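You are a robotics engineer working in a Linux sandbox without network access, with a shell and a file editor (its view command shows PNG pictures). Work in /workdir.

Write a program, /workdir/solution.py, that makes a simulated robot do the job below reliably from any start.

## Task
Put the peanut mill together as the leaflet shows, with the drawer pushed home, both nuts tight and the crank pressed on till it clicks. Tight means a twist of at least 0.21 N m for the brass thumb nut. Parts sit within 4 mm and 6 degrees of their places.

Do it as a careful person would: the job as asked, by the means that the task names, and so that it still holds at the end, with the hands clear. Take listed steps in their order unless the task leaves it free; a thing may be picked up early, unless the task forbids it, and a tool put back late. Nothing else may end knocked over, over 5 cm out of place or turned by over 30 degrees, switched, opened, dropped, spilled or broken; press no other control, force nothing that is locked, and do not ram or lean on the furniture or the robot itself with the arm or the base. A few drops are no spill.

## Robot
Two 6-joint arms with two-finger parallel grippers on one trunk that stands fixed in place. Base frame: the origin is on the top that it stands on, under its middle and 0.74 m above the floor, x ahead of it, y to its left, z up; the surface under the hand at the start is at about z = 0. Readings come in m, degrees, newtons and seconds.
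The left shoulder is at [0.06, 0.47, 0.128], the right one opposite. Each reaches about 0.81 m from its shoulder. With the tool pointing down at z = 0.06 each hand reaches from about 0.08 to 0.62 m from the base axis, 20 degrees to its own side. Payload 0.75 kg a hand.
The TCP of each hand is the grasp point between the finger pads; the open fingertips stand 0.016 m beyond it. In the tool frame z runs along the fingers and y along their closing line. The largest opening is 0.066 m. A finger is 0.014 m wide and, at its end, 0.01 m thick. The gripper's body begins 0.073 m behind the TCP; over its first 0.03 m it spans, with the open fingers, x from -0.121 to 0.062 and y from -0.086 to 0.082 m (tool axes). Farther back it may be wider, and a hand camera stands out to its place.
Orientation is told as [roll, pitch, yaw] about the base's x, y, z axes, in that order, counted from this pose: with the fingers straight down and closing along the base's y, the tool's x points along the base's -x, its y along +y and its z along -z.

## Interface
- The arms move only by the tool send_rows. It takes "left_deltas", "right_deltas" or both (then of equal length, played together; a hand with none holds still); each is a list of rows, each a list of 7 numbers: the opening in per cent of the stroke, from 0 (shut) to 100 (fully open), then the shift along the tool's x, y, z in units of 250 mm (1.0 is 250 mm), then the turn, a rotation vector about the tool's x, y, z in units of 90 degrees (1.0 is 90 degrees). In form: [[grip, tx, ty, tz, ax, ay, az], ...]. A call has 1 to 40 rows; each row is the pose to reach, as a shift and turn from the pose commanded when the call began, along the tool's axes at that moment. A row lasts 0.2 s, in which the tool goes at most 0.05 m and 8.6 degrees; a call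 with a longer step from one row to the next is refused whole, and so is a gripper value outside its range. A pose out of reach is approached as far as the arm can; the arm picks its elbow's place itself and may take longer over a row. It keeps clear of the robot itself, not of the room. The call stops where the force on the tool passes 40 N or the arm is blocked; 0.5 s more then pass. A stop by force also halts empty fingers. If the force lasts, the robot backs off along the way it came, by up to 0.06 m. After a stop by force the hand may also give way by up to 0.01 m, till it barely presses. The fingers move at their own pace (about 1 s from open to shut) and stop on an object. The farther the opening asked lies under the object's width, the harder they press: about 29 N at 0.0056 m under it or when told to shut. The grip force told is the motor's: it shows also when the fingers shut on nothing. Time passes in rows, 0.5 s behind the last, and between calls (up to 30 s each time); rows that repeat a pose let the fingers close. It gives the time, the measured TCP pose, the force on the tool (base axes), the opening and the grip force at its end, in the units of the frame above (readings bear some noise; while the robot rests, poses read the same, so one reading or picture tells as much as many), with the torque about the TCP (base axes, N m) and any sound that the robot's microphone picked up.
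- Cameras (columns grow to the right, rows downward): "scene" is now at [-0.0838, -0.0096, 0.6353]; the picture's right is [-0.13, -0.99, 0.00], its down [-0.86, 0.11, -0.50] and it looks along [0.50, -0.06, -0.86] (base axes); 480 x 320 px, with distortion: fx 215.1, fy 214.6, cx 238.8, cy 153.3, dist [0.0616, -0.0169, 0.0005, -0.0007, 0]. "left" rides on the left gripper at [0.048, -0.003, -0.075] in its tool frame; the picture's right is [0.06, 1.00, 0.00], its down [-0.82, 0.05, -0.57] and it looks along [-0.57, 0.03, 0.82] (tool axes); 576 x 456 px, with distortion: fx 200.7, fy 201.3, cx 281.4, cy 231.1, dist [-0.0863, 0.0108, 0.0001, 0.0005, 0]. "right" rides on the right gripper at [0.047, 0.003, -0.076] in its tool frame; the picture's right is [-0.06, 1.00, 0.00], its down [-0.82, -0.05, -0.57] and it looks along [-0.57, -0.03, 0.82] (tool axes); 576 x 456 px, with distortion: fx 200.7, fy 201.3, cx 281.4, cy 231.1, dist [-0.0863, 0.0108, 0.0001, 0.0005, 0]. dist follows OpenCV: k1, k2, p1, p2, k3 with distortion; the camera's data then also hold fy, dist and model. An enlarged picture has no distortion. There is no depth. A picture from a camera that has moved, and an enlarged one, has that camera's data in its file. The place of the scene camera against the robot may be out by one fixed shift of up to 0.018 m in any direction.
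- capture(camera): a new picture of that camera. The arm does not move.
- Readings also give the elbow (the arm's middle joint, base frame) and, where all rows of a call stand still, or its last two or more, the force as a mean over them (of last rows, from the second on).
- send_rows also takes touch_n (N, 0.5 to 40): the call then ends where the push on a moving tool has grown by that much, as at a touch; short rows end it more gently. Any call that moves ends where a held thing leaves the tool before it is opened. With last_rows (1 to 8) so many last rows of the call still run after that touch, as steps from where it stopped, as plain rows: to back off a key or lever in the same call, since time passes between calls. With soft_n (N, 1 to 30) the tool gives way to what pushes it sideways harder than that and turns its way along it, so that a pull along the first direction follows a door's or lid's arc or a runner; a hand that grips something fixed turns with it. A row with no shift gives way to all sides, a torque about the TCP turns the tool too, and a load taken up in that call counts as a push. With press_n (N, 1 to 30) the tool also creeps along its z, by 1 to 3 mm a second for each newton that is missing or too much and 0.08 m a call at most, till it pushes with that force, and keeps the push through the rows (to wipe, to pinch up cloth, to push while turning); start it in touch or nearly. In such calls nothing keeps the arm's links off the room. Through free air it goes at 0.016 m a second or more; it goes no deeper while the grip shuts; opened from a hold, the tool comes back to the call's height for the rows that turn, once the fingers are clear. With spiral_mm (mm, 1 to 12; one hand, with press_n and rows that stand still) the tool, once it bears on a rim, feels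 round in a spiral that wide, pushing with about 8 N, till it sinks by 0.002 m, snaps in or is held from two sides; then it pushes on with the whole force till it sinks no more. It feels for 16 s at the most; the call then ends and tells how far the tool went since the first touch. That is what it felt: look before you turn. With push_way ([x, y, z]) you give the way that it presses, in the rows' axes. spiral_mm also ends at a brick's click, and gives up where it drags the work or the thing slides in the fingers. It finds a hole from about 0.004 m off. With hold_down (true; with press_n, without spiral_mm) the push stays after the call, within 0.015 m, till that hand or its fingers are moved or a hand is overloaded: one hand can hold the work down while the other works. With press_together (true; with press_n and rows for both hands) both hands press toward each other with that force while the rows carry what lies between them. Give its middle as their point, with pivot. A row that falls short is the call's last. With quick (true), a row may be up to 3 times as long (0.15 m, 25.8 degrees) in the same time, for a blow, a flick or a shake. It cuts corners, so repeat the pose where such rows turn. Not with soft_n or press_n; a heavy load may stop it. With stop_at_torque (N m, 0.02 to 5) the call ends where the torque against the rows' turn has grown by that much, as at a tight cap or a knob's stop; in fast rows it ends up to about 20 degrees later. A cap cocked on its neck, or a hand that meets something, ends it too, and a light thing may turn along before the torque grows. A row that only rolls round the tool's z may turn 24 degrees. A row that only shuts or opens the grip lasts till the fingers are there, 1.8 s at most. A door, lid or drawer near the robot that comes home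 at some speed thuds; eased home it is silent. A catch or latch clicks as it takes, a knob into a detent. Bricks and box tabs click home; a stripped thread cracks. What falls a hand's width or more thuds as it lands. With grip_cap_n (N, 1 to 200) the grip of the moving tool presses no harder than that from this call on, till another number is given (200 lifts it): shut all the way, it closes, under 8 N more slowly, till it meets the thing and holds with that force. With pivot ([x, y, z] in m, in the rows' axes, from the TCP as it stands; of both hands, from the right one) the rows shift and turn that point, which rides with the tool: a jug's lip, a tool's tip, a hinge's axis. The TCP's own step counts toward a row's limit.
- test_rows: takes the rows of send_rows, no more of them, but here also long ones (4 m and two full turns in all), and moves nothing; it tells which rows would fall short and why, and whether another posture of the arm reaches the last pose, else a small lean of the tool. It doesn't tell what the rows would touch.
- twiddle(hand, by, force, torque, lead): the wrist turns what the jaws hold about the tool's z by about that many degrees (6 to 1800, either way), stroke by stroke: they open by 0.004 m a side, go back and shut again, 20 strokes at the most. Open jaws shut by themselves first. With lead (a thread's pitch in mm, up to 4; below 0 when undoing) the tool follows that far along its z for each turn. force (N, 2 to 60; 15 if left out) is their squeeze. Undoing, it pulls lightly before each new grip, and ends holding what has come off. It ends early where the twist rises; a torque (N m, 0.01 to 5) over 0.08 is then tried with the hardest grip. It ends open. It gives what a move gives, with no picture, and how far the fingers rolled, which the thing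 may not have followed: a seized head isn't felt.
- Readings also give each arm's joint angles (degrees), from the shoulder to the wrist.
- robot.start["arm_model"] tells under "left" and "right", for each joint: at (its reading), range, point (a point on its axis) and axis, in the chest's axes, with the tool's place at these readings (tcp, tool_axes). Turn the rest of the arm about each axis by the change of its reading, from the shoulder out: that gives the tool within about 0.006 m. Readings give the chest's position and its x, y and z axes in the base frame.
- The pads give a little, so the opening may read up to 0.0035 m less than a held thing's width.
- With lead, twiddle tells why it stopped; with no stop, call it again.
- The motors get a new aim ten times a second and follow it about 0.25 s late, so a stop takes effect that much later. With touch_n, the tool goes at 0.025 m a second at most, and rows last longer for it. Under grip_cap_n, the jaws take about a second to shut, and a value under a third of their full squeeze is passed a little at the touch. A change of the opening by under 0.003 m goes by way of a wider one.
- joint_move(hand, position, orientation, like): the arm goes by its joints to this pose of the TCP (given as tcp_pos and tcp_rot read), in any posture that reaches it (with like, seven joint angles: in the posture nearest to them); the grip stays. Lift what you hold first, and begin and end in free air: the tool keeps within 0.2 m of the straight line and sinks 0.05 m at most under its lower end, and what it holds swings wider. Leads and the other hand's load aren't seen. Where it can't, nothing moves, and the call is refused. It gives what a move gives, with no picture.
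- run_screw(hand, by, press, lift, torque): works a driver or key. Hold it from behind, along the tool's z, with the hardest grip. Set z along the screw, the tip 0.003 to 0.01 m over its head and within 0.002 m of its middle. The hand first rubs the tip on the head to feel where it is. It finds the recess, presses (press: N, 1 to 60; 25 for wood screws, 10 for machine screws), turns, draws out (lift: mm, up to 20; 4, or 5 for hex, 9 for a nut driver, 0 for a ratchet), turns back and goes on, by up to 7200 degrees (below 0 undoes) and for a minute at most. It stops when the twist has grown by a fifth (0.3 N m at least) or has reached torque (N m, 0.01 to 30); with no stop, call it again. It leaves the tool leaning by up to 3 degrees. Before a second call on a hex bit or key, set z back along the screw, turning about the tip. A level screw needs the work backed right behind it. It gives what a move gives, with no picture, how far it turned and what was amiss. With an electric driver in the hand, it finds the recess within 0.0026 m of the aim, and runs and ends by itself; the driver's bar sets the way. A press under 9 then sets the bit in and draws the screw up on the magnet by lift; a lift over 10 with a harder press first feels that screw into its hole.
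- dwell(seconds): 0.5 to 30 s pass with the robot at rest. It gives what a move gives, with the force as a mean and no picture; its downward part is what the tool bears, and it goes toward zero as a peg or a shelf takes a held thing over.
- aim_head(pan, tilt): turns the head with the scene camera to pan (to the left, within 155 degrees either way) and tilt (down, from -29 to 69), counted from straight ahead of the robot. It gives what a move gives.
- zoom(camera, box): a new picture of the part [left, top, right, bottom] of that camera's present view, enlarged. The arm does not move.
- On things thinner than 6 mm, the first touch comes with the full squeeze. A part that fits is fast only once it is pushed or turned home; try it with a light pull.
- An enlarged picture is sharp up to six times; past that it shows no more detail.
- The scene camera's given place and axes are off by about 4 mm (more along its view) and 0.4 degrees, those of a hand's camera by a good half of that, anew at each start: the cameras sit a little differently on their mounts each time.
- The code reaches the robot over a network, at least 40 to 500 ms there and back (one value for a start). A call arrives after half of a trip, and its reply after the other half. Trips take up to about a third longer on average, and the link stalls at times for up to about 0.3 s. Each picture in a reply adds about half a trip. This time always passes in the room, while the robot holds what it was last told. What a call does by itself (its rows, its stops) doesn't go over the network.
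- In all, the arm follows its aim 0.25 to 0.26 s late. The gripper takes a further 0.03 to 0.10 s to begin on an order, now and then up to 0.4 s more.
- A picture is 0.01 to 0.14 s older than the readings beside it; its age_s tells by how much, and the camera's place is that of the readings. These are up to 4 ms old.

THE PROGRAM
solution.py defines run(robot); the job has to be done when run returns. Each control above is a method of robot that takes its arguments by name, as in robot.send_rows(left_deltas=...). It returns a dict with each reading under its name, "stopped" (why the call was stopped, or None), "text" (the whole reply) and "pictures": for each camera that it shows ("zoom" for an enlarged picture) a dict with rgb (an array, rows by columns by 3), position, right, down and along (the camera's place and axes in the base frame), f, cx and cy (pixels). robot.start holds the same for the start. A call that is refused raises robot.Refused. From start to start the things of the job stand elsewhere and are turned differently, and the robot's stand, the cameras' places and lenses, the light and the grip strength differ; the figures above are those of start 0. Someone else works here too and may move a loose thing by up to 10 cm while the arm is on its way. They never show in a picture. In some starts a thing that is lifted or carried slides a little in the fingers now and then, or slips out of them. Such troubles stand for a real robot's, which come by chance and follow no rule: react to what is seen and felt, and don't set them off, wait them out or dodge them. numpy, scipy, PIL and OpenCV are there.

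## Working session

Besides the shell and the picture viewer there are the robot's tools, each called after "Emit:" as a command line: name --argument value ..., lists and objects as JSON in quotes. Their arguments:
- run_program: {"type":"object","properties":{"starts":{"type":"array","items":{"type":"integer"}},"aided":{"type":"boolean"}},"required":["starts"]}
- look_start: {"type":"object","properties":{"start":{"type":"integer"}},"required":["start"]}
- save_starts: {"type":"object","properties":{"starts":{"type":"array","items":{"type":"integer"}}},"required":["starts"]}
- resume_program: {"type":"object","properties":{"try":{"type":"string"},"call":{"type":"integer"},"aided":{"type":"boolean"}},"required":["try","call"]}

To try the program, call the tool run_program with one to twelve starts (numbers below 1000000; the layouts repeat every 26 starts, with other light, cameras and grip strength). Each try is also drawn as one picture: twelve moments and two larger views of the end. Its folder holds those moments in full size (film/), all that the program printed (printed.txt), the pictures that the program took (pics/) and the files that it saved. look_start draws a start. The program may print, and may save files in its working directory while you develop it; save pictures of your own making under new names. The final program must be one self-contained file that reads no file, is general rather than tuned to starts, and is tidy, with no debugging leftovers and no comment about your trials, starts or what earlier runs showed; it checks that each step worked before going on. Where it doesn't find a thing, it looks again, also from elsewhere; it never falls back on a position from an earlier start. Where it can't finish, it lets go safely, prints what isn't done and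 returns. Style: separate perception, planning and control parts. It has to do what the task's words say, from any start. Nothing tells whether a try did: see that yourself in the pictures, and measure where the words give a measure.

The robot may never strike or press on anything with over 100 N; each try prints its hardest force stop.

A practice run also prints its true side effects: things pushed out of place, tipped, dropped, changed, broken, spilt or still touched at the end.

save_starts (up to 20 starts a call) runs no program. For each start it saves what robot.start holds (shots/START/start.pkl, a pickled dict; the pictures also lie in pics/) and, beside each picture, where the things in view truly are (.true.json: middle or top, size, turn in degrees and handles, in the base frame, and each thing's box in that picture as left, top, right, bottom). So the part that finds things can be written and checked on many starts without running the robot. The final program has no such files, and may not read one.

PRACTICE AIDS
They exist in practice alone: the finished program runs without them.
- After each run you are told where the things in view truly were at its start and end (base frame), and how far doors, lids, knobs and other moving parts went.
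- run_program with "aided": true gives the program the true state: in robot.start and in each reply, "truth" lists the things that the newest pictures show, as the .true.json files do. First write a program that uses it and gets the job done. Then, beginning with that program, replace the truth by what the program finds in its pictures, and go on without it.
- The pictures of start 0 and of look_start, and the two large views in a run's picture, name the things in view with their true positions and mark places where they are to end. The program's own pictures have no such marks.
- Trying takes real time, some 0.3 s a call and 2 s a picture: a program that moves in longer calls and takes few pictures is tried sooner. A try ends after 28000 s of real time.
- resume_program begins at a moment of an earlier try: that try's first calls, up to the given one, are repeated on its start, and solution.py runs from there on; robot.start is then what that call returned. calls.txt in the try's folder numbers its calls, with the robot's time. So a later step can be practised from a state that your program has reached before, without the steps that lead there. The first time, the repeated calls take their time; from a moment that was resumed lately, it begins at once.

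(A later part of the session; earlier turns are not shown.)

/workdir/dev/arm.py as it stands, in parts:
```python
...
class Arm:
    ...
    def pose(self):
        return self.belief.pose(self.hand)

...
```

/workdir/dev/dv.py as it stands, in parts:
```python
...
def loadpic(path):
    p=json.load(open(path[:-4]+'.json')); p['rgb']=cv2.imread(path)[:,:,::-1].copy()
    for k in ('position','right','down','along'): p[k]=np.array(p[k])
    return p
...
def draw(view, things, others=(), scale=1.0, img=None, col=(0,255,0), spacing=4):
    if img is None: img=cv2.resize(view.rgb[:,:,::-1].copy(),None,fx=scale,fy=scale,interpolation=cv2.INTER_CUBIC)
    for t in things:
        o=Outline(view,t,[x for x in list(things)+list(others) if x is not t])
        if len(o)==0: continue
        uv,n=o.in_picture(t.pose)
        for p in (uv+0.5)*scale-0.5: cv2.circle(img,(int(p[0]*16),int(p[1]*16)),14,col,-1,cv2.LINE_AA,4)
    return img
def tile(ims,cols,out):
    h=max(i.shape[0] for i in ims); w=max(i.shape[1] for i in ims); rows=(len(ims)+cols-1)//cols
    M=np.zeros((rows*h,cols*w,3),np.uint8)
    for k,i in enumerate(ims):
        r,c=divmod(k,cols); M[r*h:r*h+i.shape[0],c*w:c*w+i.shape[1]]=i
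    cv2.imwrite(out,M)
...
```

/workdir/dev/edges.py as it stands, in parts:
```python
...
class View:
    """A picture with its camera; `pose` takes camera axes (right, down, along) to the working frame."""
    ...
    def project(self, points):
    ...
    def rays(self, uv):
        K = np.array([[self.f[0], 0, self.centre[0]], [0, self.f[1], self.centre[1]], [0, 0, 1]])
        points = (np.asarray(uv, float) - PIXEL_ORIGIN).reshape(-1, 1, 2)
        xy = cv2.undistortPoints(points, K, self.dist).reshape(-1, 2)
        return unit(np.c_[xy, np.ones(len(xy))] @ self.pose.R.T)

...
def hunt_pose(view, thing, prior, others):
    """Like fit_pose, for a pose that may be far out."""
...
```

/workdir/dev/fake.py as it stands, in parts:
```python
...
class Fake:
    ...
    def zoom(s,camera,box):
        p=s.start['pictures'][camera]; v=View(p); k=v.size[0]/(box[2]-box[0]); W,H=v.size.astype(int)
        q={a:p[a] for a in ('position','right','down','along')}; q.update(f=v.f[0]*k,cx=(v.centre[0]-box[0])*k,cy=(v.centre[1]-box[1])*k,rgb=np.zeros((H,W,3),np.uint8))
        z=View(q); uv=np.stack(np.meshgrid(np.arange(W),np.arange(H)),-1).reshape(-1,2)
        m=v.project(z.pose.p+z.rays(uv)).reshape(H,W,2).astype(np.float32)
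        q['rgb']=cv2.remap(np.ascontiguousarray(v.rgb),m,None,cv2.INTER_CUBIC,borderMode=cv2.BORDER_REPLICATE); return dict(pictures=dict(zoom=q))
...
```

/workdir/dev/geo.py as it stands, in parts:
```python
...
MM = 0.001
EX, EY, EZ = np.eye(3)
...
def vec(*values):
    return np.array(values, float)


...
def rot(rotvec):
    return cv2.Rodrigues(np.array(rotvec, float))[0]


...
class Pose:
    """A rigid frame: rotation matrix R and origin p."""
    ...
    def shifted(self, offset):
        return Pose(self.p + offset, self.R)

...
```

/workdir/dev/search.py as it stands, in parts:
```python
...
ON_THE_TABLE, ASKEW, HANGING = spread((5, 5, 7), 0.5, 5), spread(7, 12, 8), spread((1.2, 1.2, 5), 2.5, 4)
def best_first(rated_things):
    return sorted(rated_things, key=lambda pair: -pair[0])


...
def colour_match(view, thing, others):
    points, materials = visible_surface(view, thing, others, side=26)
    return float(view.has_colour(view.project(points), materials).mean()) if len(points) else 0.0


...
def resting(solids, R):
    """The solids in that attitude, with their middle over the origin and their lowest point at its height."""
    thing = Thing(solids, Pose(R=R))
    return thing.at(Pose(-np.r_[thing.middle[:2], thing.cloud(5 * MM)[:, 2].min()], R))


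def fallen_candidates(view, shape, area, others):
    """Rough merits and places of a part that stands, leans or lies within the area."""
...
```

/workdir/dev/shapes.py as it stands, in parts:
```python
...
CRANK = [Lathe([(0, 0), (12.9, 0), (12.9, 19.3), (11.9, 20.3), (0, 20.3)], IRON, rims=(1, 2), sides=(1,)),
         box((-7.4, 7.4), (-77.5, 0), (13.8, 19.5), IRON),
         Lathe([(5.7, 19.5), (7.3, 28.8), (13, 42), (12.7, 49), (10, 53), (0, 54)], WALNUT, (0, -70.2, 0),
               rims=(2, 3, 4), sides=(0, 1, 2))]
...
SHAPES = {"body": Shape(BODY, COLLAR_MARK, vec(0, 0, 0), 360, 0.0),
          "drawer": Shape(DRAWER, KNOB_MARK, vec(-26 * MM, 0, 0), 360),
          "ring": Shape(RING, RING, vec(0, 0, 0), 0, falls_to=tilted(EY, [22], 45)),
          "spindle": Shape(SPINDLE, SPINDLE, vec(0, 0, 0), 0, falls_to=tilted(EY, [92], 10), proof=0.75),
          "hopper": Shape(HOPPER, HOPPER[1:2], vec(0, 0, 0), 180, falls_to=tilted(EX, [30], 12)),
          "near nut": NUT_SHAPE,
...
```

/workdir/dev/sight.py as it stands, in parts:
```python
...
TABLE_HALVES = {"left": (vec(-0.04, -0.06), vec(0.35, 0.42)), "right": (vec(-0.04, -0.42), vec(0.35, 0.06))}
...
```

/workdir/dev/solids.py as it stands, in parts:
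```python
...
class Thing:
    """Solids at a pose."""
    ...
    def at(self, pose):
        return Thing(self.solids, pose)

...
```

View /tmp/m.png

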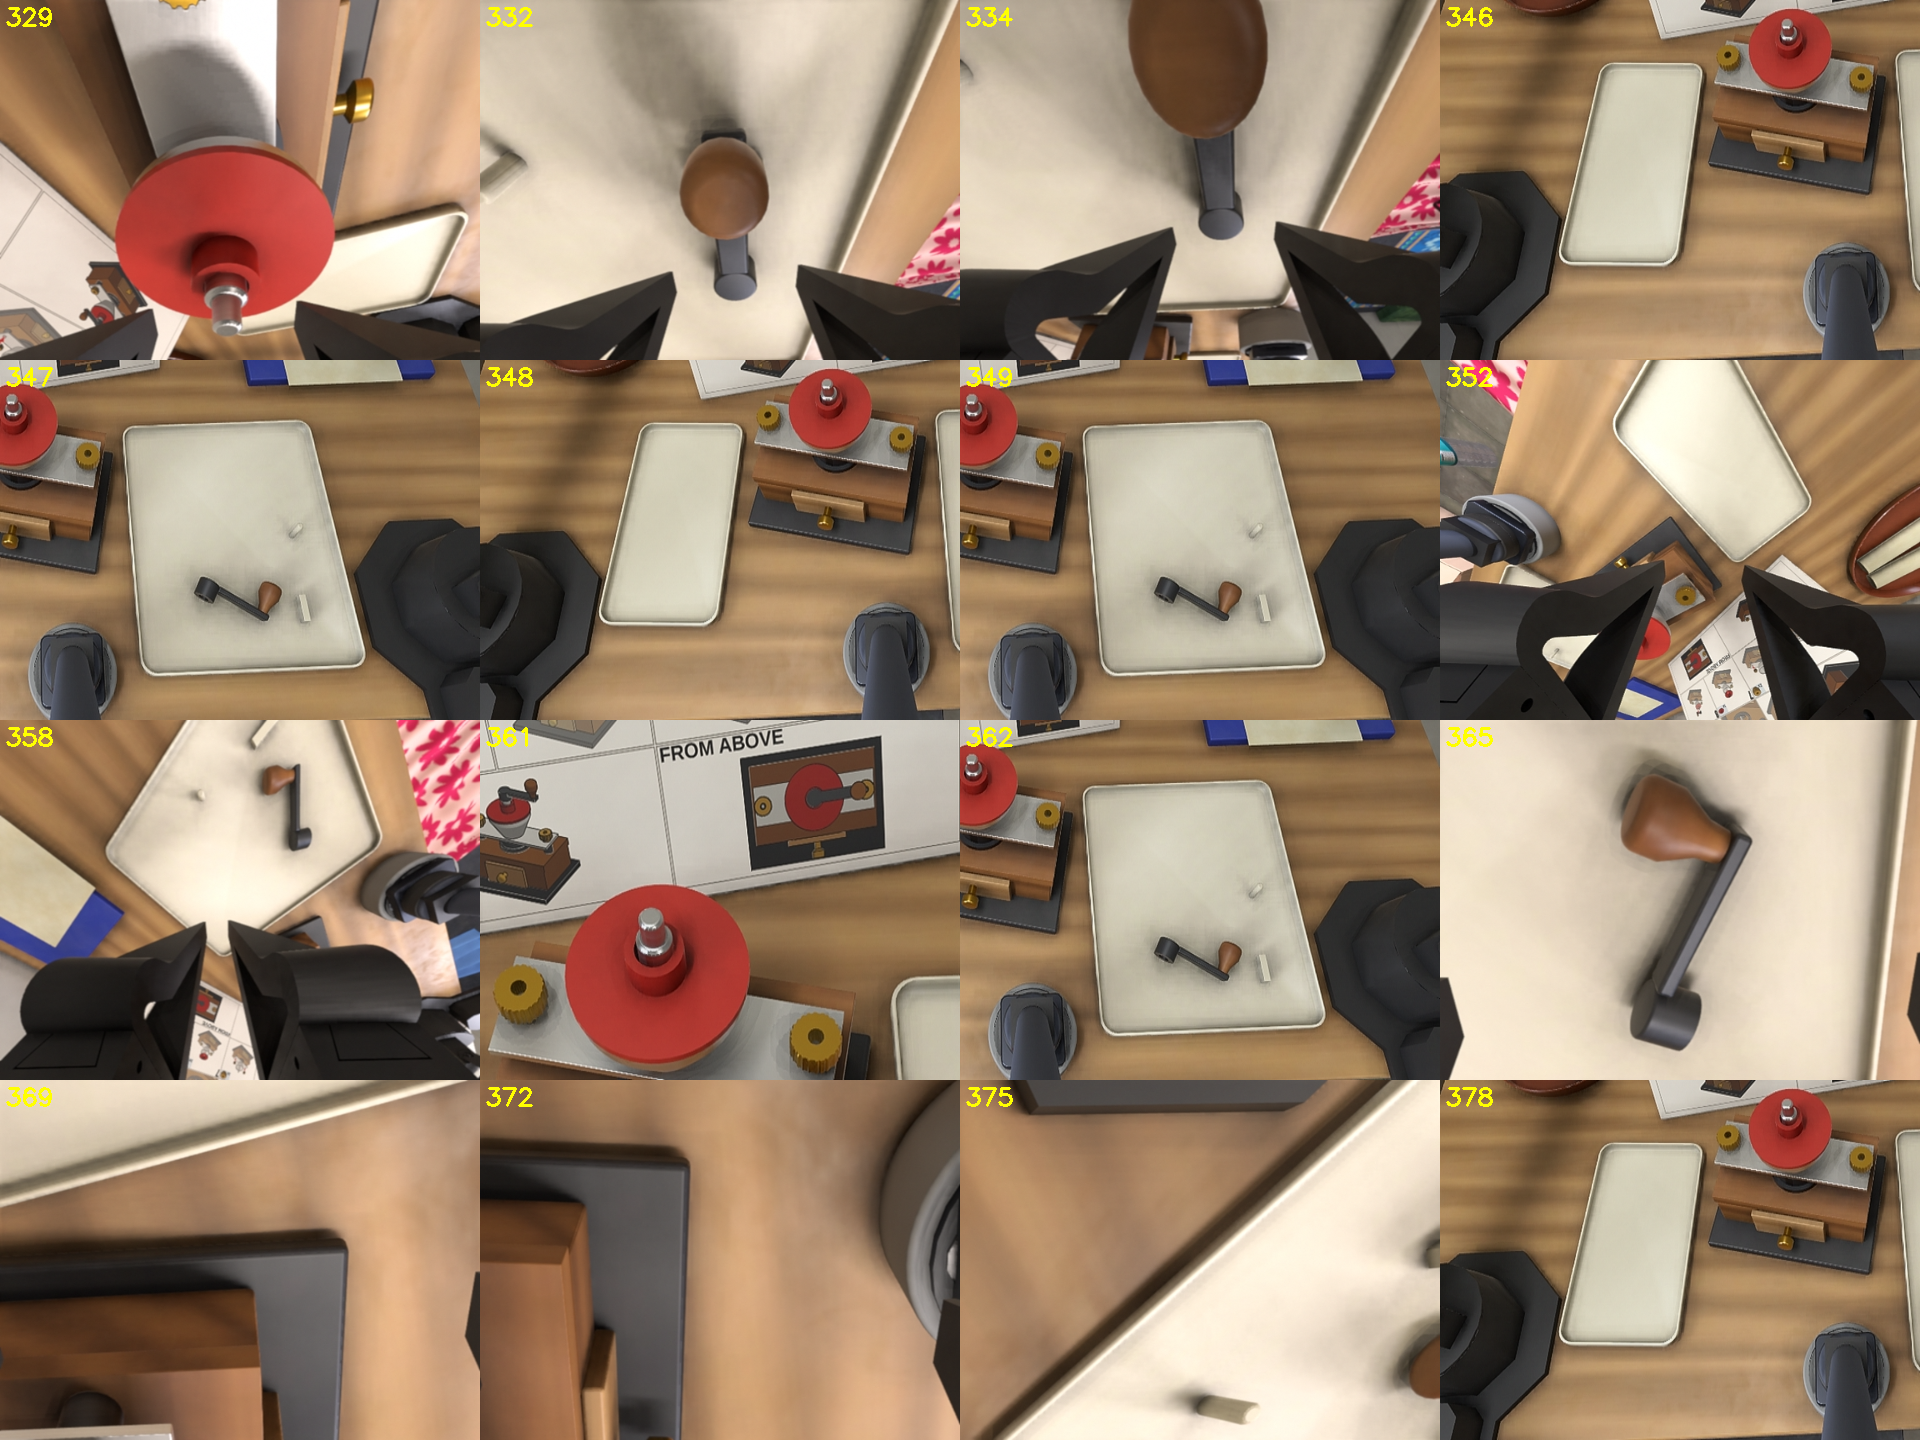

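```bash
cd /workdir; cat dev/edges.py; export OMP_NUM_THREADS=1 OPENBLAS_NUM_THREADS=1; cat > /tmp/a.py <<'E'
import sys; sys.path.insert(0,"/workdir/dev"); from off import *
d='/workdir/runs/055_start14/pics/'
v=View(loadpic(d+'362_zoom.png'),'scene camera')
t=time.time()
c=best_first(fallen_candidates(v,SHAPES['crank'],TABLE_HALVES['right'],[]))
print(time.time()-t)
for m,t in c[:10]: print(round(m,2),p6(t.pose),t.middle)
g=[t for m,t in c if np.linalg.norm((t.middle-c[0][1].middle)[:2])<.03][:16]
w=View(loadpic(d+'365_zoom.png'),'right camera')
fits=[hunt_pose(w,t,ASKEW,[]) for t in g]
for f in fits: print(round(f.merit,2),round(f.support,2),f.count,p6(f.pose))
b=max(fits,key=lambda f:f.merit)
tile([draw(v,[g[0]]),draw(w,[g[0]]),draw(w,[g[0].at(b.pose)])],3)
E
python3 /tmp/a.py
```

```text
# ----------------------------------------------------------------------------
# Perception: fitting the outlines of known shapes to pictures
# ----------------------------------------------------------------------------
PIXEL_ORIGIN = -0.5
EDGE_STEP = 0.08
EDGE_NOISE = 2.5
GLARE = np.log(247 + TONE_FLOOR)


class View:
    """A picture with its camera; `pose` takes camera axes (right, down, along) to the working frame."""

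    def __init__(self, picture, camera=None):
        self.rgb = np.asarray(picture["rgb"])[:, :, :3]
        self.camera = camera
        axes = np.c_[picture["right"], picture["down"], picture["along"]]
        self.pose = Pose(picture["position"], Rotation.from_matrix(axes).as_matrix())
        self.f = vec(picture["f"], picture.get("fy", picture["f"]))
        self.centre = vec(picture["cx"], picture["cy"])
        self.dist = np.array(picture.get("dist", np.zeros(5)), float)
        self.size = vec(self.rgb.shape[1], self.rgb.shape[0])
        self._blurred = {}

    def tones(self, sigma):
        """The blurred logarithm of the colours, in which edges do not depend on the light."""
        sigma = round(sigma, 1)
        if sigma not in self._blurred:
            smooth = cv2.GaussianBlur(self.rgb.astype(np.float32), (0, 0), sigma)
            self._blurred[sigma] = np.log(smooth + TONE_FLOOR)
        return self._blurred[sigma]

    @cached_property
    def masks(self):
        return colour_masks(self.tones(1.0))

    def has_colour(self, uv, materials):
        """How well the picture has the materials' colours at these places."""
        column, row = np.moveaxis(np.clip(np.round(uv), 0, self.size - 1).astype(int), -1, 0)
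        return self.masks[materials, row, column]

    def project(self, points):
        c = (np.asarray(points) - self.pose.p) @ self.pose.R
        xy = c[..., :2] / np.maximum(c[..., 2:], 1e-3)
        if self.dist.any():
            k1, k2, p1, p2 = self.dist[:4]
            x, y = xy[..., 0], xy[..., 1]
            r2 = np.minimum(x * x + y * y, 6.0)
            gain = 1 + k1 * r2 + k2 * r2 * r2
            xy = np.stack([x * gain + 2 * p1 * x * y + p2 * (r2 + 2 * x * x),
                           y * gain + p1 * (r2 + 2 * y * y) + 2 * p2 * x * y], -1)
        return xy * self.f + self.centre + PIXEL_ORIGIN

    def rays(self, uv):
        K = np.array([[self.f[0], 0, self.centre[0]], [0, self.f[1], self.centre[1]], [0, 0, 1]])
        points = (np.asarray(uv, float) - PIXEL_ORIGIN).reshape(-1, 1, 2)
        xy = cv2.undistortPoints(points, K, self.dist).reshape(-1, 2)
        return unit(np.c_[xy, np.ones(len(xy))] @ self.pose.R.T)

    def shows(self, points, margin=3):
        uv = self.project(points)
        ahead = (np.asarray(points) - self.pose.p) @ self.pose.R[:, 2] > 0.015
        return ahead & np.all((uv > margin) & (uv < self.size - 1 - margin), -1)

    def sample(self, uv, sigma):
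        shape = uv.shape[:-1]
        flat = uv.reshape(-1, 2).astype(np.float32)
        padded = np.zeros((-(-len(flat) // 1024) * 1024, 2), np.float32)
        padded[:len(flat)] = flat
        values = cv2.remap(self.tones(sigma), padded.reshape(-1, 1024, 2), None, cv2.INTER_LINEAR,
                           borderMode=cv2.BORDER_REPLICATE)
        return values.reshape(-1, 3)[:len(flat)].reshape(*shape, 3)


class Outline:
    """The edges of a thing that a view should show, each with the change of tone expected across it."""

    def __init__(self, view, thing, others=()):
        eye = view.pose.p
        pixel = max(np.linalg.norm(thing.pose.p - eye), 0.06) / view.f[0]
        spacing = np.clip(2.5 * MM / pixel, 2.5, 6.0)
        pieces = [piece for solid in thing.solids for piece in solid.outline(
            thing.pose.inv()(eye), lambda length: int(np.clip(length / (pixel * spacing), 3, 90)))]
        local = np.concatenate([p for p, _ in pieces])
        tangents = np.concatenate([t for _, t in pieces])
        self.index = np.flatnonzero(view.shows(thing.pose(local)))
        local, tangents = local[self.index], tangents[self.index]
        points, along = thing.pose(local), tangents @ thing.pose.R.T
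        sight = points - eye
        distance = np.linalg.norm(sight, axis=1)
        across = np.cross(unit(sight), along)
        broad = np.linalg.norm(across, axis=1) > 0.2
        across = unit(across) * (distance * 1.0 / view.f[0])[:, None]
        things = [thing, *others]
        depth_a, surface_a, material_a = cast(eye, unit(sight + across), things)
        depth_b, surface_b, material_b = cast(eye, unit(sight - across), things)
        near, far = np.minimum(depth_a, depth_b) - distance, np.maximum(depth_a, depth_b) - distance
        keep = (broad & (surface_a != surface_b) & (far > -2.5 * MM) & (np.abs(near) < 20 * MM)
                & (material_a != FINGER) & (material_b != FINGER))
        material_a, material_b = material_a[keep], material_b[keep]
        self.view, self.index = view, self.index[keep]
        self.local, self.tangents = local[keep], tangents[keep]
        self.across = across[keep] @ thing.pose.R
        self.change = CONTRAST[material_a, material_b]
        self.signed = np.linalg.norm(self.change, axis=1) > 0
        self.weight = np.where(material_a == material_b, 0.4, 1.0)

    def __len__(self):
        return len(self.local)

    def in_picture(self, pose):
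        """Pixel places and unit normals of the edge points for the thing at `pose`."""
        uv = self.view.project(pose(self.local))
        along = unit(self.view.project(pose(self.local + 1e-4 * self.tangents)) - uv)
        normal = np.c_[-along[:, 1], along[:, 0]]
        side = self.view.project(pose(self.local + self.across)) - uv
        return uv, normal * np.sign(np.sum(normal * side, 1))[:, None]

    def peaks(self, pose, reach, stride):
        """All edges that cross the normals within reach: the offsets (pixels) and strengths, zero between them.

        An edge counts as far as the tone changes in the expected way; next to glare any change counts.
        """
        uv, normal = self.in_picture(pose)
        sigma = max(0.8, stride)
        offsets = np.arange(-reach - 2 * stride, reach + 2.01 * stride, stride)
        along = np.c_[-normal[:, 1], normal[:, 0]] * 1.5
        places = uv[:, None] + normal[:, None] * offsets[None, :, None]
        tones = sum(self.view.sample(places + k * along[:, None], sigma) for k in (-1, 0, 1)) / 3
        levels = np.exp(tones)
        slope = (levels[:, 2:] - levels[:, :-2]) / (2 * stride) * max(sigma, 1.2) * 2.5
        steep = np.linalg.norm(slope, axis=2)
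        left, middle, right = steep[:, :-2], steep[:, 1:-1], steep[:, 2:]
        step = (slope / levels[:, 1:-1])[:, 1:-1]
        coloured = self.signed & (tones[..., 2].max(1) < GLARE)
        value = np.where(coloured[:, None], np.maximum(np.einsum("nkc,nc->nk", step, self.change), 0),
                         np.linalg.norm(step, axis=2)) * (middle >= left) * (middle >= right)
        bend = np.minimum(left - 2 * middle + right, -1e-6)
        return offsets[2:-2] + stride * np.clip(0.5 * (left - right) / bend, -0.5, 0.5), value

    def search(self, pose, reach):
        """The offset along each normal to the likeliest edge within reach, and its strength."""
        offsets, value = self.peaks(pose, reach, max(0.5, reach / 14))
        merit = value / (value + EDGE_STEP) * np.exp(-0.5 * (offsets / (0.8 * reach)) ** 2)
        pick = (np.arange(len(self)), merit.argmax(1))
        return offsets[pick], value[pick]

    def jacobian(self, pose):
        """Change of the points' pixel places along their normals for each of the six nudges of the pose."""
        points, (uv, normal) = pose(self.local), self.in_picture(pose)
        shift = np.stack([np.sum((self.view.project(points + 1e-5 * axis) - uv) * normal, 1) for axis in np.eye(3)], 1)
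        return np.c_[shift, np.cross(points - pose.p, shift)] / 1e-5


class Fit:
    """A fitted pose, the share of its edges that the pictures confirm, and its covariance."""

    def __init__(self, pose, support, count, covariance):
        self.pose, self.support, self.count, self.covariance = pose, support, count, covariance

    @property
    def merit(self):
        return self.support * (self.count >= 40)

    def beats(self, other, margin):
        """Whether this fit is clearly the better one, and not just because it hides most of the thing."""
        return self.support > other.support + margin and self.count > 0.6 * other.count


def certainty(value):
    return value ** 2 / (value ** 2 + EDGE_STEP ** 2)


def fit_pose(view, thing, prior, others, reaches, start=None):
    """Refine a thing's pose against the view; `prior` is the 6 x 6 covariance about thing.pose."""
    pose = thing.pose if start is None else start
    stiffness = np.linalg.inv(prior)
    for reach in reaches:
        outline = Outline(view, thing.at(pose), others)
        if len(outline) < 3:
            return Fit(pose, 0.0, 0, prior)
        offsets, value = outline.search(pose, reach)
        J, weights = outline.jacobian(pose), outline.weight * certainty(value)
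        step, drift = np.zeros(6), pose.minus(thing.pose)
        damping = stiffness * max(0, (reach / 3) ** 2 - 1)
        for scale in (1.0, 0.6, 0.4, 0.3, 0.25, 0.25):
            width = max(reach * scale, 0.6)
            w = weights / (1 + ((offsets - J @ step) / width) ** 2) ** 2 / EDGE_NOISE ** 2
            information = (J.T * w) @ J + stiffness
            step = np.linalg.solve(information + damping, J.T @ (w * offsets) - stiffness @ drift)
        pose = pose.nudged(step)
    support = np.sum(weights * (np.abs(offsets - J @ step) < 1.3)) / np.sum(outline.weight)
    return Fit(pose, support, len(outline), np.linalg.inv(information))


def spread(shift, lean, spin):
    """A pose covariance from deviations in mm (one or three) and degrees (about level axes and z)."""
    return np.diag(np.r_[np.ones(3) * shift * MM, np.radians([lean, lean, spin])] ** 2)


def edge_scores(outline, pose, steps, blur, limit=160):
    """How well the picture shows the outline for each of the nudges `steps` of `pose`."""
    view = outline.view
    some = np.unique(np.linspace(0, len(outline) - 1, limit).astype(int))
    turns = Rotation.from_rotvec(steps[:, 3:]).as_matrix()
    origins = pose.p + steps[:, :3]
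    arms, across = outline.local[some] @ pose.R.T, outline.across[some] @ pose.R.T
    points = np.einsum("kij,nj->nki", turns, arms) + origins
    uv = view.project(points)
    normal = unit(view.project(points + np.einsum("kij,nj->nki", turns, across)) - uv) * blur * 1.3
    ahead, behind = view.sample(uv + normal, blur), view.sample(uv - normal, blur)
    step = ahead - behind
    coloured = outline.signed[some, None] & (np.maximum(ahead[..., 2], behind[..., 2]) < GLARE)
    size = np.where(coloured, np.maximum(np.einsum("nkc,nc->nk", step, outline.change[some]), 0),
                    0.7 * np.linalg.norm(step, axis=2))
    return outline.weight[some] @ (size / (size + 2 * EDGE_STEP)) / outline.weight[some].sum()


def narrow_down(score, J, prior, pixels, middle):
    """The nudges that score best: drawn widely at first, then ever closer to the best ones so far."""
    random = np.random.default_rng(0)
    metric, stiffness = J.T @ J / len(J), np.linalg.inv(prior)
    best, count = np.zeros((1, 6)), 1500
    while pixels > 1.0 or len(best) == 1:
        root = np.linalg.cholesky(np.linalg.inv(metric * 4 / pixels ** 2 + stiffness / 1.5))
        steps = np.r_[best, np.resize(best, (count, 6)) + random.standard_normal((count, 6)) @ root.T]
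        scores = score(steps, pixels) - 0.002 * np.sum((steps - middle) @ stiffness * (steps - middle), 1)
        best, count, pixels = steps[np.argsort(-scores)[:40]], 800, 0.65 * pixels
    return best


def better_alignment(view, thing, prior, others, pose, reach=12, stride=0.5):
    """The pose near by at which the most points of the outline lie on some edge."""
    outline = Outline(view, thing.at(pose), others)
    if len(outline) < 8:
        return pose
    merit = (certainty(outline.peaks(pose, reach, stride)[1]) * outline.weight[:, None]).astype(np.float32)
    some = np.unique(np.linspace(0, len(outline) - 1, 400).astype(int))
    merit, J = np.pad(merit[some], ((0, 0), (8, 8))), outline.jacobian(pose)[some]

    def score(steps, pixels):
        width = max(0.9, pixels / 5) / stride
        soft = np.max([np.roll(merit, k, 1) * np.exp(-0.5 * (k / width) ** 2) for k in range(-7, 8)], 0)
        column = np.clip(np.round((J @ steps.T + reach) / stride).astype(int) + 8, 0, merit.shape[1] - 1)
        return np.take_along_axis(soft, column, 1).sum(0) / outline.weight[some].sum()

    return pose.nudged(narrow_down(score, J, prior, 7.0, thing.pose.minus(pose))[0])


def hunt_pose(view, thing, prior, others):
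    """Like fit_pose, for a pose that may be far out."""
    outline, start = Outline(view, thing, others), thing.pose
    if len(outline) < 8:
        return Fit(start, 0.0, 0, prior)
    J = outline.jacobian(start)
    pixels = np.sqrt(np.trace(J.T @ J @ prior) / len(J))
    starts = [start]
    if pixels > 4:
        steps = narrow_down(lambda steps, width: edge_scores(outline, start, steps, float(np.clip(width / 6, 1.5, 9))),
                            J, prior, 4 * pixels, 0.0)
        starts.append(fit_pose(view, thing, prior, others, (7, 4), start.nudged(steps[0])).pose)
    starts += [better_alignment(view, thing, prior, others, pose) for pose in starts]
    fits = [fit_pose(view, thing, prior, others, (4, 2), pose) for pose in starts]
    return fit_pose(view, thing, prior, others, (2, 2), max(fits, key=lambda fit: fit.support).pose)
42.10425782203674
0.87 [  77.6 -175.2   16.9] [ 22.2  82.9 -24.2] [ 0.08 -0.22  0.02]
0.55 [262.4 -56.5  16.9] [ 76.   58.3 -82.9] [ 0.22 -0.07  0.02]
0.54 [225.5 -77.8  16.9] [-76.  -58.3 -82.9] [ 0.2  -0.04  0.02]
0.52 [246.5 -83.8  16.9] [-76.  -58.3 -82.9] [ 0.22 -0.05  0.02]
0.51 [196.4 -47.5  16.9] [ 76.   58.3 -82.9] [ 0.16 -0.06  0.02]
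0.47 [214.4 -50.5  16.9] [ 76.   58.3 -82.9] [ 0.17 -0.06  0.02]
0.46 [134.6 -54.5  16.9] [-55.   71.6  60. ] [ 0.17 -0.04  0.02]
0.46 [258.5 -86.8  16.9] [-76.  -58.3 -82.9] [ 0.23 -0.05  0.02]
0.44 [139.2 -21.6  16.9] [121.6  -0.  132.7] [0.17 0.01 0.02]
0.41 [36.5 -6.3 16.9] [ 55.   71.6 -60. ] [ 0.01 -0.04  0.02]
0.62 0.62 282 [  66.4 -161.    23.3] [ 27.2  66.9 -24.1]
0.31 0.31 220 [  69.5 -170.8   12. ] [  7.    2.2 -13.8]
0.59 0.59 283 [  66.5 -161.    23.4] [ 27.2  66.6 -24.2]
0.16 0.16 262 [  82.6 -163.3   23.4] [ 10.7 -81.4  -2.3]
```

View /tmp/m.png

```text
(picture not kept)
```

```bash
cd /workdir; cat dev/trial_topple.py dev/trial_drop.py dev/dry.py dev/build.py; cat dev/devtail.py; ls shots | tr '\n' ' '
```

```text
def trial(robot):
    job=Job(robot); job.survey('drawer'); r=np.random.default_rng(int(abs(job.belief.pose('body').p[0])*1e6))
    def tr(name):
        job.link.call('capture',camera='scene'); return [((np.array(t['centre'])*1000).round().tolist(),t['tilt']) for t in _D.truth if (name.split()[-1] in t['name'].split()[-1])]
    for name in NAMES:
        hand='left' if name in ('drawer','near nut','far nut') else 'right'
        try:
            job.use(hand); home=job.belief.pose(name); job.pick(hand,name); arm=job.arms[hand]
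            for k in range(30):
                a=r.uniform(0,360); turn=about(about(EZ,a)@EX,r.uniform(45,60) if 'nut' in name else 28); P=job.belief.pose(name)
                place=Pose(home.p+vec(*r.uniform(-.02,.02,2),.06 if 'nut' in name else .03),turn@P.R); goal=place*job.holding(hand,name)
                if job.planner.cost(hand,[goal],.05,job.planner.obstacles(hand,name))<1: break
            job.travel(hand,goal); job.belief.forget(name); arm.set_opening(FULL_GAP); arm.glide(arm.pose.shifted(.06*EZ)); job.rest(hand)
            _say('DROP',name,tr(name))
            job.locate(name,True); _say('DROP believed',(job.sight.thing(name).middle*1000).round(),round(job.belief.pose(name).lean))
            for h in HANDS: job.rest(h)
            _say('DROP after',tr(name))
            if np.linalg.norm(job.belief.pose(name).p-home.p)>.1:
                job.use(hand); job.pick(hand,name); job.put_down(hand,name,Pose(home.p),bearing(job.arms[hand].chain.shoulder,home.p)); job.rest(hand)
        except Trouble as e:
            _say('DROP trouble',name,e,tr(name)); job.clear_away()
NAMES=('spindle','near nut','far nut')
def trial(robot):
    job=Job(robot); job.survey('drawer'); r=np.random.default_rng(int(abs(job.belief.pose('body').p[0])*1e7))
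    def tr(name):
        job.link.call('capture',camera='scene'); return [((np.array(t['centre'])*1000).round().tolist(),t['yaw'],t['tilt']) for t in _D.truth if (name.split()[-1] in t['name'].split()[-1])]
    travel=Job.travel; left=dict(DROPS)
    def dropping(job,hand,goal):
        name=job.load(hand); import sys
        if name is None or not left.get(name) or sys._getframe(2).f_code.co_name in('stand_up','put_back') or sys._getframe(3).f_code.co_name in('stand_up','put_back'): return travel(job,hand,goal)
        left[name]-=1
        arm=job.arms[hand]; path=job.planner.route(hand,goal,arm.gap,name); k=max(1,int(len(path)*r.uniform(.15,.5)))
        arm.follow(path[:k]); P=job.belief.pose(name)
        tilt={'crank':about(P.R[:,1],r.choice([-35,35]))}.get(name,about(about(EZ,r.uniform(0,360))@EX,35 if 'nut' in name else 10))
        to=Pose(P.p,tilt@P.R)*job.holding(hand,name)
        if P.p[2]>.06 and job.planner.cost(hand,[to],.05,job.planner.obstacles(hand,name))<2: arm.glide(to,speed=.1)
        arm.set_opening(job.grasp.opening); arm.glide(arm.pose.shifted(.03*EZ),speed=.1); arm.set_opening(0.0)
        _say('DROP',name,'from',(P.p*1000).round()); raise Trouble('injected drop')
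    Job.travel=dropping
    locate=Job.locate
    def located(job,name,*a):
        t=_time.time()
        try: locate(job,name,*a); _say('DROP believed',name,(job.sight.thing(name).middle*1000).round(),round(job.belief.pose(name).lean),'%.0fs'%(_time.time()-t))
        finally: _say('DROP true',tr(name))
    Job.locate=located
    stand=Job.stand_up
    def stood(job,name): _say('DROP fallen',name,(job.sight.thing(name).middle*1000).round(),round(job.belief.pose(name).lean),tr(name)); stand(job,name)
    Job.stand_up=stood
    Job.screw=lambda *a:None
    seated=Job.check_seated
    Job.check_seated=lambda job,hand,name: None if name in NUTS else seated(job,hand,name)
    job.assemble()
DROPS={'drawer':1,'ring':1,'spindle':1,'hopper':1,'near nut':1,'far nut':1,'cover':1,'crank':1}
"""dry run: perfect kinematics and sight, random layouts; reports planning troubles and least clearances"""
import sys; sys.path.insert(0,"/workdir/dev"); from fake import *
import off, traceback
def truejob(st):
    f=Fake(st); job=Job(f)
    for n,p in f.truth:
        if n=='near nut' and job.belief.knows(n): n='far nut'
        job.belief.put(n,p,spread(1,1,1))
    return job
class V:
    def has_colour(s,uv,m): return np.ones(uv.shape[:-1])
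    def project(s,p): return np.asarray(p)[...,:2]
def make(st,mill=None,moves={}):
    job=truejob(st); b=job.belief; job.link.readings=dict(job.link.readings); job.log=[]; job.step=None
    if mill is not None: b.put('body',mill,spread(1,1,1))
    for n,p in moves.items(): b.put(n,p,spread(1,1,1))
    S=job.sight; S.picture=lambda *a,**k:V(); S.measure=lambda *a,**k:True; S.take_stock=lambda *a,**k:[]
    for hand,arm in job.arms.items():
        def gap(arm=arm,hand=hand):
            job.link.readings[hand+'_finger_gap']=max(arm.opening,job.grasp.width if job.grasp and (job.load(hand) or job.gripping==hand) else 0)
        def follow(path,touching=False,arm=arm,hand=hand,gap=gap):
            gap(); load=job.load(hand); P=job.planner; obs=P.obstacles(hand,load,job.step)
            for q in path[::-3][::-1]:
                if load and touching and job.step!=None and b.pose(load).p[2]<0.0005 and b.pose(load).p[0]<.17 and load!='drawer': break
                b.angles[hand]=q; pose=arm.pose; sol=gripper(arm.gap)
                body=P.clearance(sol[2:],pose,obs); fing=P.clearance(sol[:2],pose,obs)
                pole=P.clearance([Block(s.cloud(10*MM)/MM,UNKNOWN) for s in (DRAWER[0],DRAWER[-1])],b.pose(load),P.fixtures) if load=='drawer' else .1
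                job.log.append((job.step,hand,body,fing,pole,np.degrees(q)))
            if job.step=='crank' and load and job.level('crank')<.181: job.link.sounds='click'
        def set_opening(o,arm=arm,hand=hand,gap=gap):
            arm.opening=o; job.gripping=hand if o==0 and sys._getframe(1).f_code.co_name=='lift' else None; gap()
        arm.follow=follow; arm.set_opening=set_opening
    job.gripping=None
    def screw(hand,name,side):
        arm=job.arms[hand]; seat=SEATS[name].place
        for az in (STROKE/2,-STROKE/2,0): arm.glide(b.pose('body')*seat*nut_grasp(-90*side+az).tool)
        b.put(name,b.pose('body')*seat,spread(1,1,1),'body')
    job.screw=screw; lift=job.lift; job.picks=[]
    def lift2(hand,name,g):
        t=b.pose(name)*g.tool; P=job.planner
        job.picks.append('%s%s%s c%.1f g%.0f%s'%(hand[0],name[:3],(t.p[:2]*1000).round() if abs(t.p[1])<.07 else '',P.grasp_cost(hand,g,b.pose(name),P.obstacles(hand,name)),1000*P.clearance(HAND_GUARD,t,P.guards),' y%+.0f l%.0f'%(g.tool.p[1]*1000,180-t.lean) if name=='drawer' else ' l%.0f'%(180-t.lean) if 'nut' in name else '')); lift(hand,name,g)
    job.lift=lift2
    def attempt(step,name):
        job.step=name; step(name)
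    job.attempt=attempt
    return job
def report(job):
    out=[]
    for st in dict.fromkeys(l[0] for l in job.log):
        L=np.array([l[2:5] for l in job.log if l[0]==st])*1000; m=L.min(0)
        if m[0]<8 or m[1]<2 or m[2]<4: out.append('%s body %.0f fing %.0f pole %.0f'%(st,*m))
    return out
def one(seed):
    import io,contextlib
    r=np.random.default_rng(seed); st=STARTS[r.integers(len(STARTS))]
    mill=None if seed<13 else upright((r.uniform(.21,.26),r.uniform(.022,.08),0),r.uniform(-16,16))
    if seed<13: st=seed
    job=make(st,mill); o=io.StringIO()
    try:
        with contextlib.redirect_stdout(o): job.assemble()
    except Exception: o.write(traceback.format_exc()[-400:])
    m=job.belief.pose('body')
    return '%d st%d %s %.0f %s %s'%(seed,st,(m.p[:2]*1000).round(),m.yaw,o.getvalue().strip().replace('The mill is put together.','ok'),report(job)+[p for p in job.picks if 'dra' in p or 'nea' in p or 'far' in p or 'g30' not in p or 'c0' not in p])
if __name__=='__main__':
    from multiprocessing import Pool
    with Pool(os.cpu_count()) as p:
        for s in p.imap(one,map(int,sys.argv[1].split(",")) if "," in sys.argv[1] else range(int(sys.argv[1]),int(sys.argv[2]))): print(s,flush=True)
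"""build.py [final | dev] [trial file] [checkpoint file]"""
import sys,base64,os
sys.argv[2:]=[a if a=='-' else os.path.abspath(a) for a in sys.argv[2:]]; os.chdir('/workdir/dev')
mods='head geo mat solids shapes edges search belief sight kin plan parts link arm job'.split()
src='\n\n'.join(open(m+'.py').read().rstrip('\n')+'\n' for m in mods)
if sys.argv[1]=='dev':
    DEV=dict(trace='survey inspect stand_up calibrate lift release fit_drawer push_drawer_home stack check_seated fit_nut hand_over press_crank screw recover put_down put_back inspect_mill fit_crank clear_away out_of_place'.split(),
             marks='calibrate fit_drawer push_drawer_home stack fit_nut hand_over fit_crank screw recover stand_up'.split(),dq=os.environ.get('DQ'),nuts=os.environ.get('NUTS'))
    if len(sys.argv)>2 and sys.argv[2]!='-': src+='\n\n'+open(sys.argv[2]).read()
    if len(sys.argv)>3: DEV['state']=base64.b64encode(open(sys.argv[3],'rb').read()).decode()
    src+='\nDEV=%r\n'%DEV+open('devtail.py').read()
open('/workdir/solution.py','w').write(src)
compile(src,'solution.py','exec'); print('built',len(src.split('\n')),'lines')


# ============================ DEV ONLY ============================
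import pickle as _pk, time as _time, traceback as _tb, base64 as _b64, zlib as _zl
np.set_printoptions(suppress=True, precision=2, linewidth=200)
class _D: calls=0; pics=0; job=None; log=open('log.txt','w'); views=[]; cur=None; truth=None
def _say(*a):
    print('[%d %.0fs]'%(_D.calls,_D.job.link.readings['clock'] if _D.job else 0),*a,file=_D.log,flush=True)
def _wrap(cls,name):
    def deco(f):
        orig=getattr(cls,name); setattr(cls,name,lambda self,*a,**k:f(orig,self,*a,**k))
    return deco
def _p6(P): return '%s %s'%((P.p*1000).round(1),np.degrees(rotvec_of(P.R)).round(1))
def _s6(s): return '%s %s'%((s[:3]*1000).round(1),np.degrees(s[3:]).round(1))
@_wrap(Link,'call')
def _(orig,self,name,**k):
    _D.calls+=1; r=orig(self,name,**k)
    if r.get('truth'): _D.truth=r['truth']
    extra=[l for l in r['text'].split('\n') if not l.startswith(('clock','left_','right_','chest','head pan','left joints','right joints'))]
    if name not in('zoom','capture') and (extra or r['stopped']): _say('   ',name,{a:b for a,b in k.items() if 'deltas' not in a and a!='push_way'},' / '.join(extra)[:500], '' if r['stopped'] is None or r['stopped'] in r['text'] else r['stopped'])
    return r
def _held(self): return [_p6(self.belief.pose('body').inv()*self.belief.pose(n)) for n,p in self.belief.parent.items() if p==self.hand and n in SHAPES]
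@_wrap(Arm,'follow')
def _(orig,self,path,touching=False,**k):
    goal=self.chain.forward(path[-1]); d=np.linalg.norm(goal.p-self.pose.p)*1000
    try: return orig(self,path,touching,**k)
    finally:
        R=self.link.readings
        _say('  move',self.hand[0],'T' if touching else ' ','%5.1f'%d,'to',(goal.p*1000).round(0),'err',_s6(self.pose.minus(goal)),'F',np.array(R[self.hand+'_force']).round(0),'gap %.1f'%(self.gap*1000),*_held(self),
             *(('dq',np.degrees(self.true_angles-path[-1]).round(2),self.friction.scale.round(2),np.degrees(self.friction.sag).round(1)) if DEV.get('dq') else ()))
@_wrap(Arm,'set_opening')
def _(orig,self,o):
    r=orig(self,o); _say('  grip',self.hand[0],'%.0f'%(o*1000),'gap %.1f'%(self.gap*1000),'force',r[self.hand+'_grip_force']); return r
@_wrap(Arm,'twist_until')
def _(orig,self,*a,**k):
    P=self.pose; ok=orig(self,*a,**k); r=self.link.readings
    _say('  twist',self.hand[0],ok,'turned',_s6(self.pose.minus(P)),'torque',r[self.hand+'_wrist_torque'],'gap %.1f'%(self.gap*1000),r[self.hand+'_grip_force']); _nuts(self); return ok
def _nuts(arm):
    if DEV.get('nuts'):
        arm.link.call('capture',camera=arm.hand); _say('      nut',[(t['yaw'],t['tilt'],t['foot_top_z'][0]) for t in _D.truth if 'thumb' in t['name'] and np.linalg.norm(t['centre']-arm.pose.p)<.04])
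@_wrap(Arm,'roll')
def _(orig,self,*a,**k):
    t=self.link.readings['clock']; tw=orig(self,*a,**k); r=self.link.readings
    _say('  roll',self.hand[0],[round(x[0]) for x in a[1:]],'pinch',_p6(self.belief.pose('body').inv()*self.pose*Pose(PINCH*EZ,TOOL_DOWN)),'F',np.array(r[self.hand+'_force']).round(0),'gap %.1f'%(self.gap*1000),r[self.hand+'_grip_force'],'%.1fs'%(r['clock']-t))
def _flush():
    if _D.cur is not None: cv2.imwrite('v%03d.jpg'%_D.cur[2],_D.cur[1]); _D.cur=None
@_wrap(Sight,'picture')
def _(orig,self,*a,**k):
    _flush(); v=orig(self,*a,**k); v.number=_D.calls
    _D.views.append((_D.calls,v.camera,_pk.dumps(_state(_D.job))))
    return v
_hunt=hunt_pose; _last=[]
def hunt_pose(*a,**k):
    f=_hunt(*a,**k); _last.append(f); return f
@_wrap(Sight,'measure')
def _(orig,self,view,name,slack=None,*a,**kw):
    before=self.belief.pose(view.camera).inv()*self.belief.pose(name); _last.clear(); t=_time.time()
    ok=orig(self,view,name,slack,*a,**kw)
    cam=self.belief.pose(view.camera); view.pose=cam; now=self.belief.pose(name); step=now.minus(cam*before)
    rel='' if name in HANDS or name=='body' or not self.belief.knows('body') else 'in mill '+_p6(self.belief.pose('body').inv()*now)
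    _say(' see',view.camera[:5],name,'OK' if ok else 'FAIL',' '.join('%.2f/%d'%(f.support,f.count) for f in _last),'moved',_s6(step),rel,'f%.0f %.1fs'%(view.f[0],_time.time()-t))
    if _D.cur is None or _D.cur[0] is not view:
        _flush(); _D.cur=[view,cv2.resize(view.rgb[:,:,::-1].copy(),None,fx=1.5,fy=1.5,interpolation=cv2.INTER_CUBIC),view.number]
    th=Thing(fingertips(self.link.gap(name)),now) if name in HANDS else self.thing(name)
    o=Outline(view,th,self.things(name))
    if len(o):
        for p in (o.in_picture(now)[0]+.5)*1.5-.5: cv2.circle(_D.cur[1],(int(p[0]*16),int(p[1]*16)),14,((255,255,0) if name=='body' else (0,255,0)) if ok else (0,0,255),-1,cv2.LINE_AA,4)
    return ok
@_wrap(Sight,'tell_apart')
def _(orig,self,hand,name,suspects,*parent):
    global hunt_pose
    keep=hunt_pose; fits=[]
    def hunt_pose(*a): f=keep(*a); fits.append(f); return f
    try: return orig(self,hand,name,suspects,*parent)
    finally:
        hunt_pose=keep; _pk.dump([(t.pose.p,t.pose.R) for t in suspects],open('suspects%d.pkl'%_D.calls,'wb'))
        _say(' apart',name,(suspects[0].middle*1000).round(),' '.join('%.2f/%.0f'%(f.support,f.pose.lean) for f in sorted(fits[:len(suspects)],key=lambda f:-f.support)))
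@_wrap(Planner,'way_to_right')
def _(orig,self,name,*a):
    hand,grasp,place=orig(self,name,*a); _say(' righting',hand,*[np.degrees(self.chains[hand].natural(p*grasp.tool)).round() for p in (self.belief.pose(name),place)],_p6(place)); return hand,grasp,place
def _state(job):
    b=job.belief
    return dict(x=b.x,P=b.P,slots=b.slots,nominal={k:(v.p,v.R) for k,v in b.nominal.items()},parent=b.parent,angles=b.angles,
                arms={h:(a.aim,a.opening,a.sense,vars(a.friction)) for h,a in job.arms.items()},gaps={h:job.link.gap(h) for h in HANDS},calls=_D.calls,
                extra={k:v for k,v in vars(job).items() if k not in('link','belief','sight','planner','arms','grasp','taken_from')},taken=job.taken_from and (job.taken_from.p,job.taken_from.R),
                grasp=job.grasp and {**vars(job.grasp),'tool':(job.grasp.tool.p,job.grasp.tool.R)})
def _restore(job,s):
    b=job.belief; b.x,b.P,b.slots,b.parent,b.angles=s['x'],s['P'],s['slots'],s['parent'],s['angles']; b.nominal={k:Pose(*v) for k,v in s['nominal'].items()}
    for h,v in s['arms'].items():
        a=job.arms[h]; a.aim,a.opening=v[:2]
        if len(v)>2: a.sense=v[2]; vars(a.friction).update(v[3] if 'scale' in v[3] else {})
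    if s.get('grasp'): job.grasp=Grasp(**{**s['grasp'],'tool':Pose(*s['grasp']['tool'])})
    job.taken_from=s.get('taken') and Pose(*s['taken'])
    _D.calls=s['calls']; vars(job).update(s['extra'])
    if 'homes' not in s['extra']: job.homes=DEV.get('homes') or {}
    if 'calibrated' not in s['extra']: job.calibrated=set(HANDS)
def checkpoint(label):
    st={k:v for k,v in _D.start.items() if k!='truth'}; st['pictures']={c:{**p,'rgb':np.zeros_like(p['rgb'])} for c,p in st['pictures'].items()}
    open('ck%d.bin'%_D.calls,'wb').write(_zl.compress(_pk.dumps((st,_state(_D.job))))); _say('=== checkpoint',_D.calls,label,'offsets',*[np.degrees(_D.job.belief.joint_error(h)).round(1) for h in HANDS])
def truth(*names):
    names=[" nut" if n=="nut" else n for n in names]
    for t in _D.truth or []:
        if any(n in t['name'] for n in names): _say('   truth',{k:v for k,v in t.items() if k not in('box','size')})
@_wrap(Job,'__init__')
def _(orig,self,robot):
    if DEV.get('state'):
        st,s=_pk.loads(_zl.decompress(_b64.b64decode(DEV['state']))); now=robot.start; robot.start=st; _D.start=st
        orig(self,robot); _D.job=self; _restore(self,s)
        if 'clock' in now: self.link.readings=now
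        else: self.link.readings=robot.dwell(seconds=0.5); _D.calls+=1
    else:
        _D.start=robot.start; orig(self,robot); _D.job=self
for _n in DEV.get('trace',()):
    def _mk(n):
        @_wrap(Job,n)
        def _(orig,self,*a,**k):
            if n in DEV.get('marks',()): checkpoint('%s %s'%(n,[x for x in a if isinstance(x,str)]))
            else: _say('---',n,[x for x in a if isinstance(x,str)])
            if n=='recover' and _D.truth:
                self.link.call('capture',camera='scene'); truth(a[0].split()[-1])
            try: return orig(self,*a,**k)
            except Trouble as e: _say('!!! trouble in',n,':',e); raise
            except Exception as e: _say('!!! Error in',n,':',_tb.format_exc()); raise
    if hasattr(Job,_n): _mk(_n)
@_wrap(Job,'attempt')
def _(orig,self,step,name):
    if name in self.done: self.done.remove(name); return
    return orig(self,step,name)
_run=globals().get('trial',run)
def run(robot):
    t=_time.time()
    try: _run(robot)
    except Exception as e: _say(repr(e) if isinstance(e,Trouble) else _tb.format_exc()); print(_tb.format_exc()[-200:])
    finally:
        _flush()
        if _D.job: checkpoint('end')
        _pk.dump(_D.views,open('views.pkl','wb')); _say('real time %.0f'%(_time.time()-t))
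0 1 10 104 105 106 107 108 109 11 110 111 112 113 114 115 116 12 130 131 132 133 134 135 136 137 2 26 27 28 29 3 30 31 32 33 34 35 36 37 38 4 5 52 53 54 55 56 57 58 59 6 60 61 62 63 64 7 78 79 8 80 81 82 83 84 85 86 87 88 89 9 90 
```

```bash
cd /workdir; export OMP_NUM_THREADS=1 OPENBLAS_NUM_THREADS=1; cat > /tmp/a.py <<'E'
import sys; sys.path.insert(0,"/workdir/dev"); from off import *
d='/workdir/runs/055_start14/pics/'
rs=np.random.default_rng(0)
# close-ups of wrong spots: random lying cranks in front of the camera; close-ups of the right spot
part=int(sys.argv[1])
if part==0:
  for n in (369,372,375,382,385,388,391):
    w=View(loadpic(d+'%d_zoom.png'%n),'right camera')
    ray=w.rays([w.size/2])[0]; spot=w.pose.p+ray*(0.02-w.pose.p[2])/ray[2]
    best=[]
    for a in SHAPES['crank'].falls_to[::4]:
        t=resting(CRANK,a); t=t.at(t.pose.shifted(spot*vec(1,1,0)+4*MM*EZ))
        f=hunt_pose(w,t,ASKEW,[]); best.append((round(f.merit,2),round(colour_match(w,t.at(f.pose),[]),2),f.count))
    print(n,sorted(best)[::-1][:3],flush=True)
else:
  t0=Thing(CRANK,Pose(vec(66.4,-161,23.3)*MM,rot(np.radians([27.2,66.9,-24.1]))))
  files=sorted(glob.glob(d+'*zoom.png'))
  for f in files[85:]:
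    p=loadpic(f)
    if p['rgb'].shape[0]<400: continue
    w=View(p,'right camera'); uv=w.project(t0.middle)
    if np.linalg.norm(uv-w.size/2)<120 and w.f[0]>400:
        fit=hunt_pose(w,t0,ASKEW,[]); print(f[-12:],round(w.f[0]),round(fit.merit,2),round(colour_match(w,t0.at(fit.pose),[]),2),p6(fit.pose),flush=True)
        if f.endswith('365_zoom.png'):
          for s in (0.75,0.6,0.5):
            q=dict(p); q['rgb']=cv2.resize(p['rgb'],None,fx=s,fy=s,interpolation=cv2.INTER_AREA); q['f']=p['f']*s; q['cx']=p['cx']*s; q['cy']=p['cy']*s; q.pop('fy',None)
            u=View(q); fit=hunt_pose(u,t0,ASKEW,[]); print('   ',s,round(fit.merit,2),p6(fit.pose),round(fit.pose.lean),flush=True)
E
(timeout 100 python3 /tmp/a.py 0 > /tmp/o0 2>&1 &  timeout 100 python3 /tmp/a.py 1 > /tmp/o1 2>&1; wait); cat /tmp/o0 /tmp/o1
```

```text
369 [(np.float64(0.43), 0.09, 292), (np.float64(0.4), 0.44, 262), (np.float64(0.38), 0.78, 271)]
372 [(np.float64(0.43), 0.15, 242), (np.float64(0.4), 0.31, 290), (np.float64(0.39), 0.22, 289)]
375 [(np.float64(0.59), 0.07, 204), (np.float64(0.58), 0.1, 193), (np.float64(0.49), 0.16, 172)]
382 [(np.float64(0.36), 0.27, 289), (np.float64(0.36), 0.19, 241), (np.float64(0.34), 0.4, 221)]
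385 [(np.float64(0.53), 0.49, 234), (np.float64(0.51), 0.41, 239), (np.float64(0.41), 0.43, 230)]
388 [(np.float64(0.47), 0.24, 293), (np.float64(0.42), 0.13, 221), (np.float64(0.29), 0.43, 264)]
365_zoom.png 838 0.62 0.17 [  66.5 -160.9   23.2] [ 27.5  66.6 -24. ]
    0.75 0.67 [  66.5 -160.9   23.4] [ 27.6  66.4 -24. ] 71
    0.6 0.68 [  66.4 -160.9   23.1] [ 27.3  66.5 -24. ] 71
    0.5 0.71 [  66.3 -161.    23.2] [ 27.2  66.9 -24.1] 72
415_zoom.png 841 0.59 0.18 [  66.4 -160.9   23.4] [ 27.2  66.2 -24.1]
463_zoom.png 840 0.63 0.17 [  66.3 -161.1   23.7] [ 27.6  66.4 -23.9]
512_zoom.png 841 0.65 0.17 [  63.7 -160.1   23.1] [ 25.9  79.8 -24.3]
560_zoom.png 841 0.59 0.18 [  66.4 -160.8   23.5] [ 27.3  66.2 -24. ]
608_zoom.png 841 0.66 0.17 [  64.  -160.4   23.3] [ 25.8  79.8 -24.4]
```

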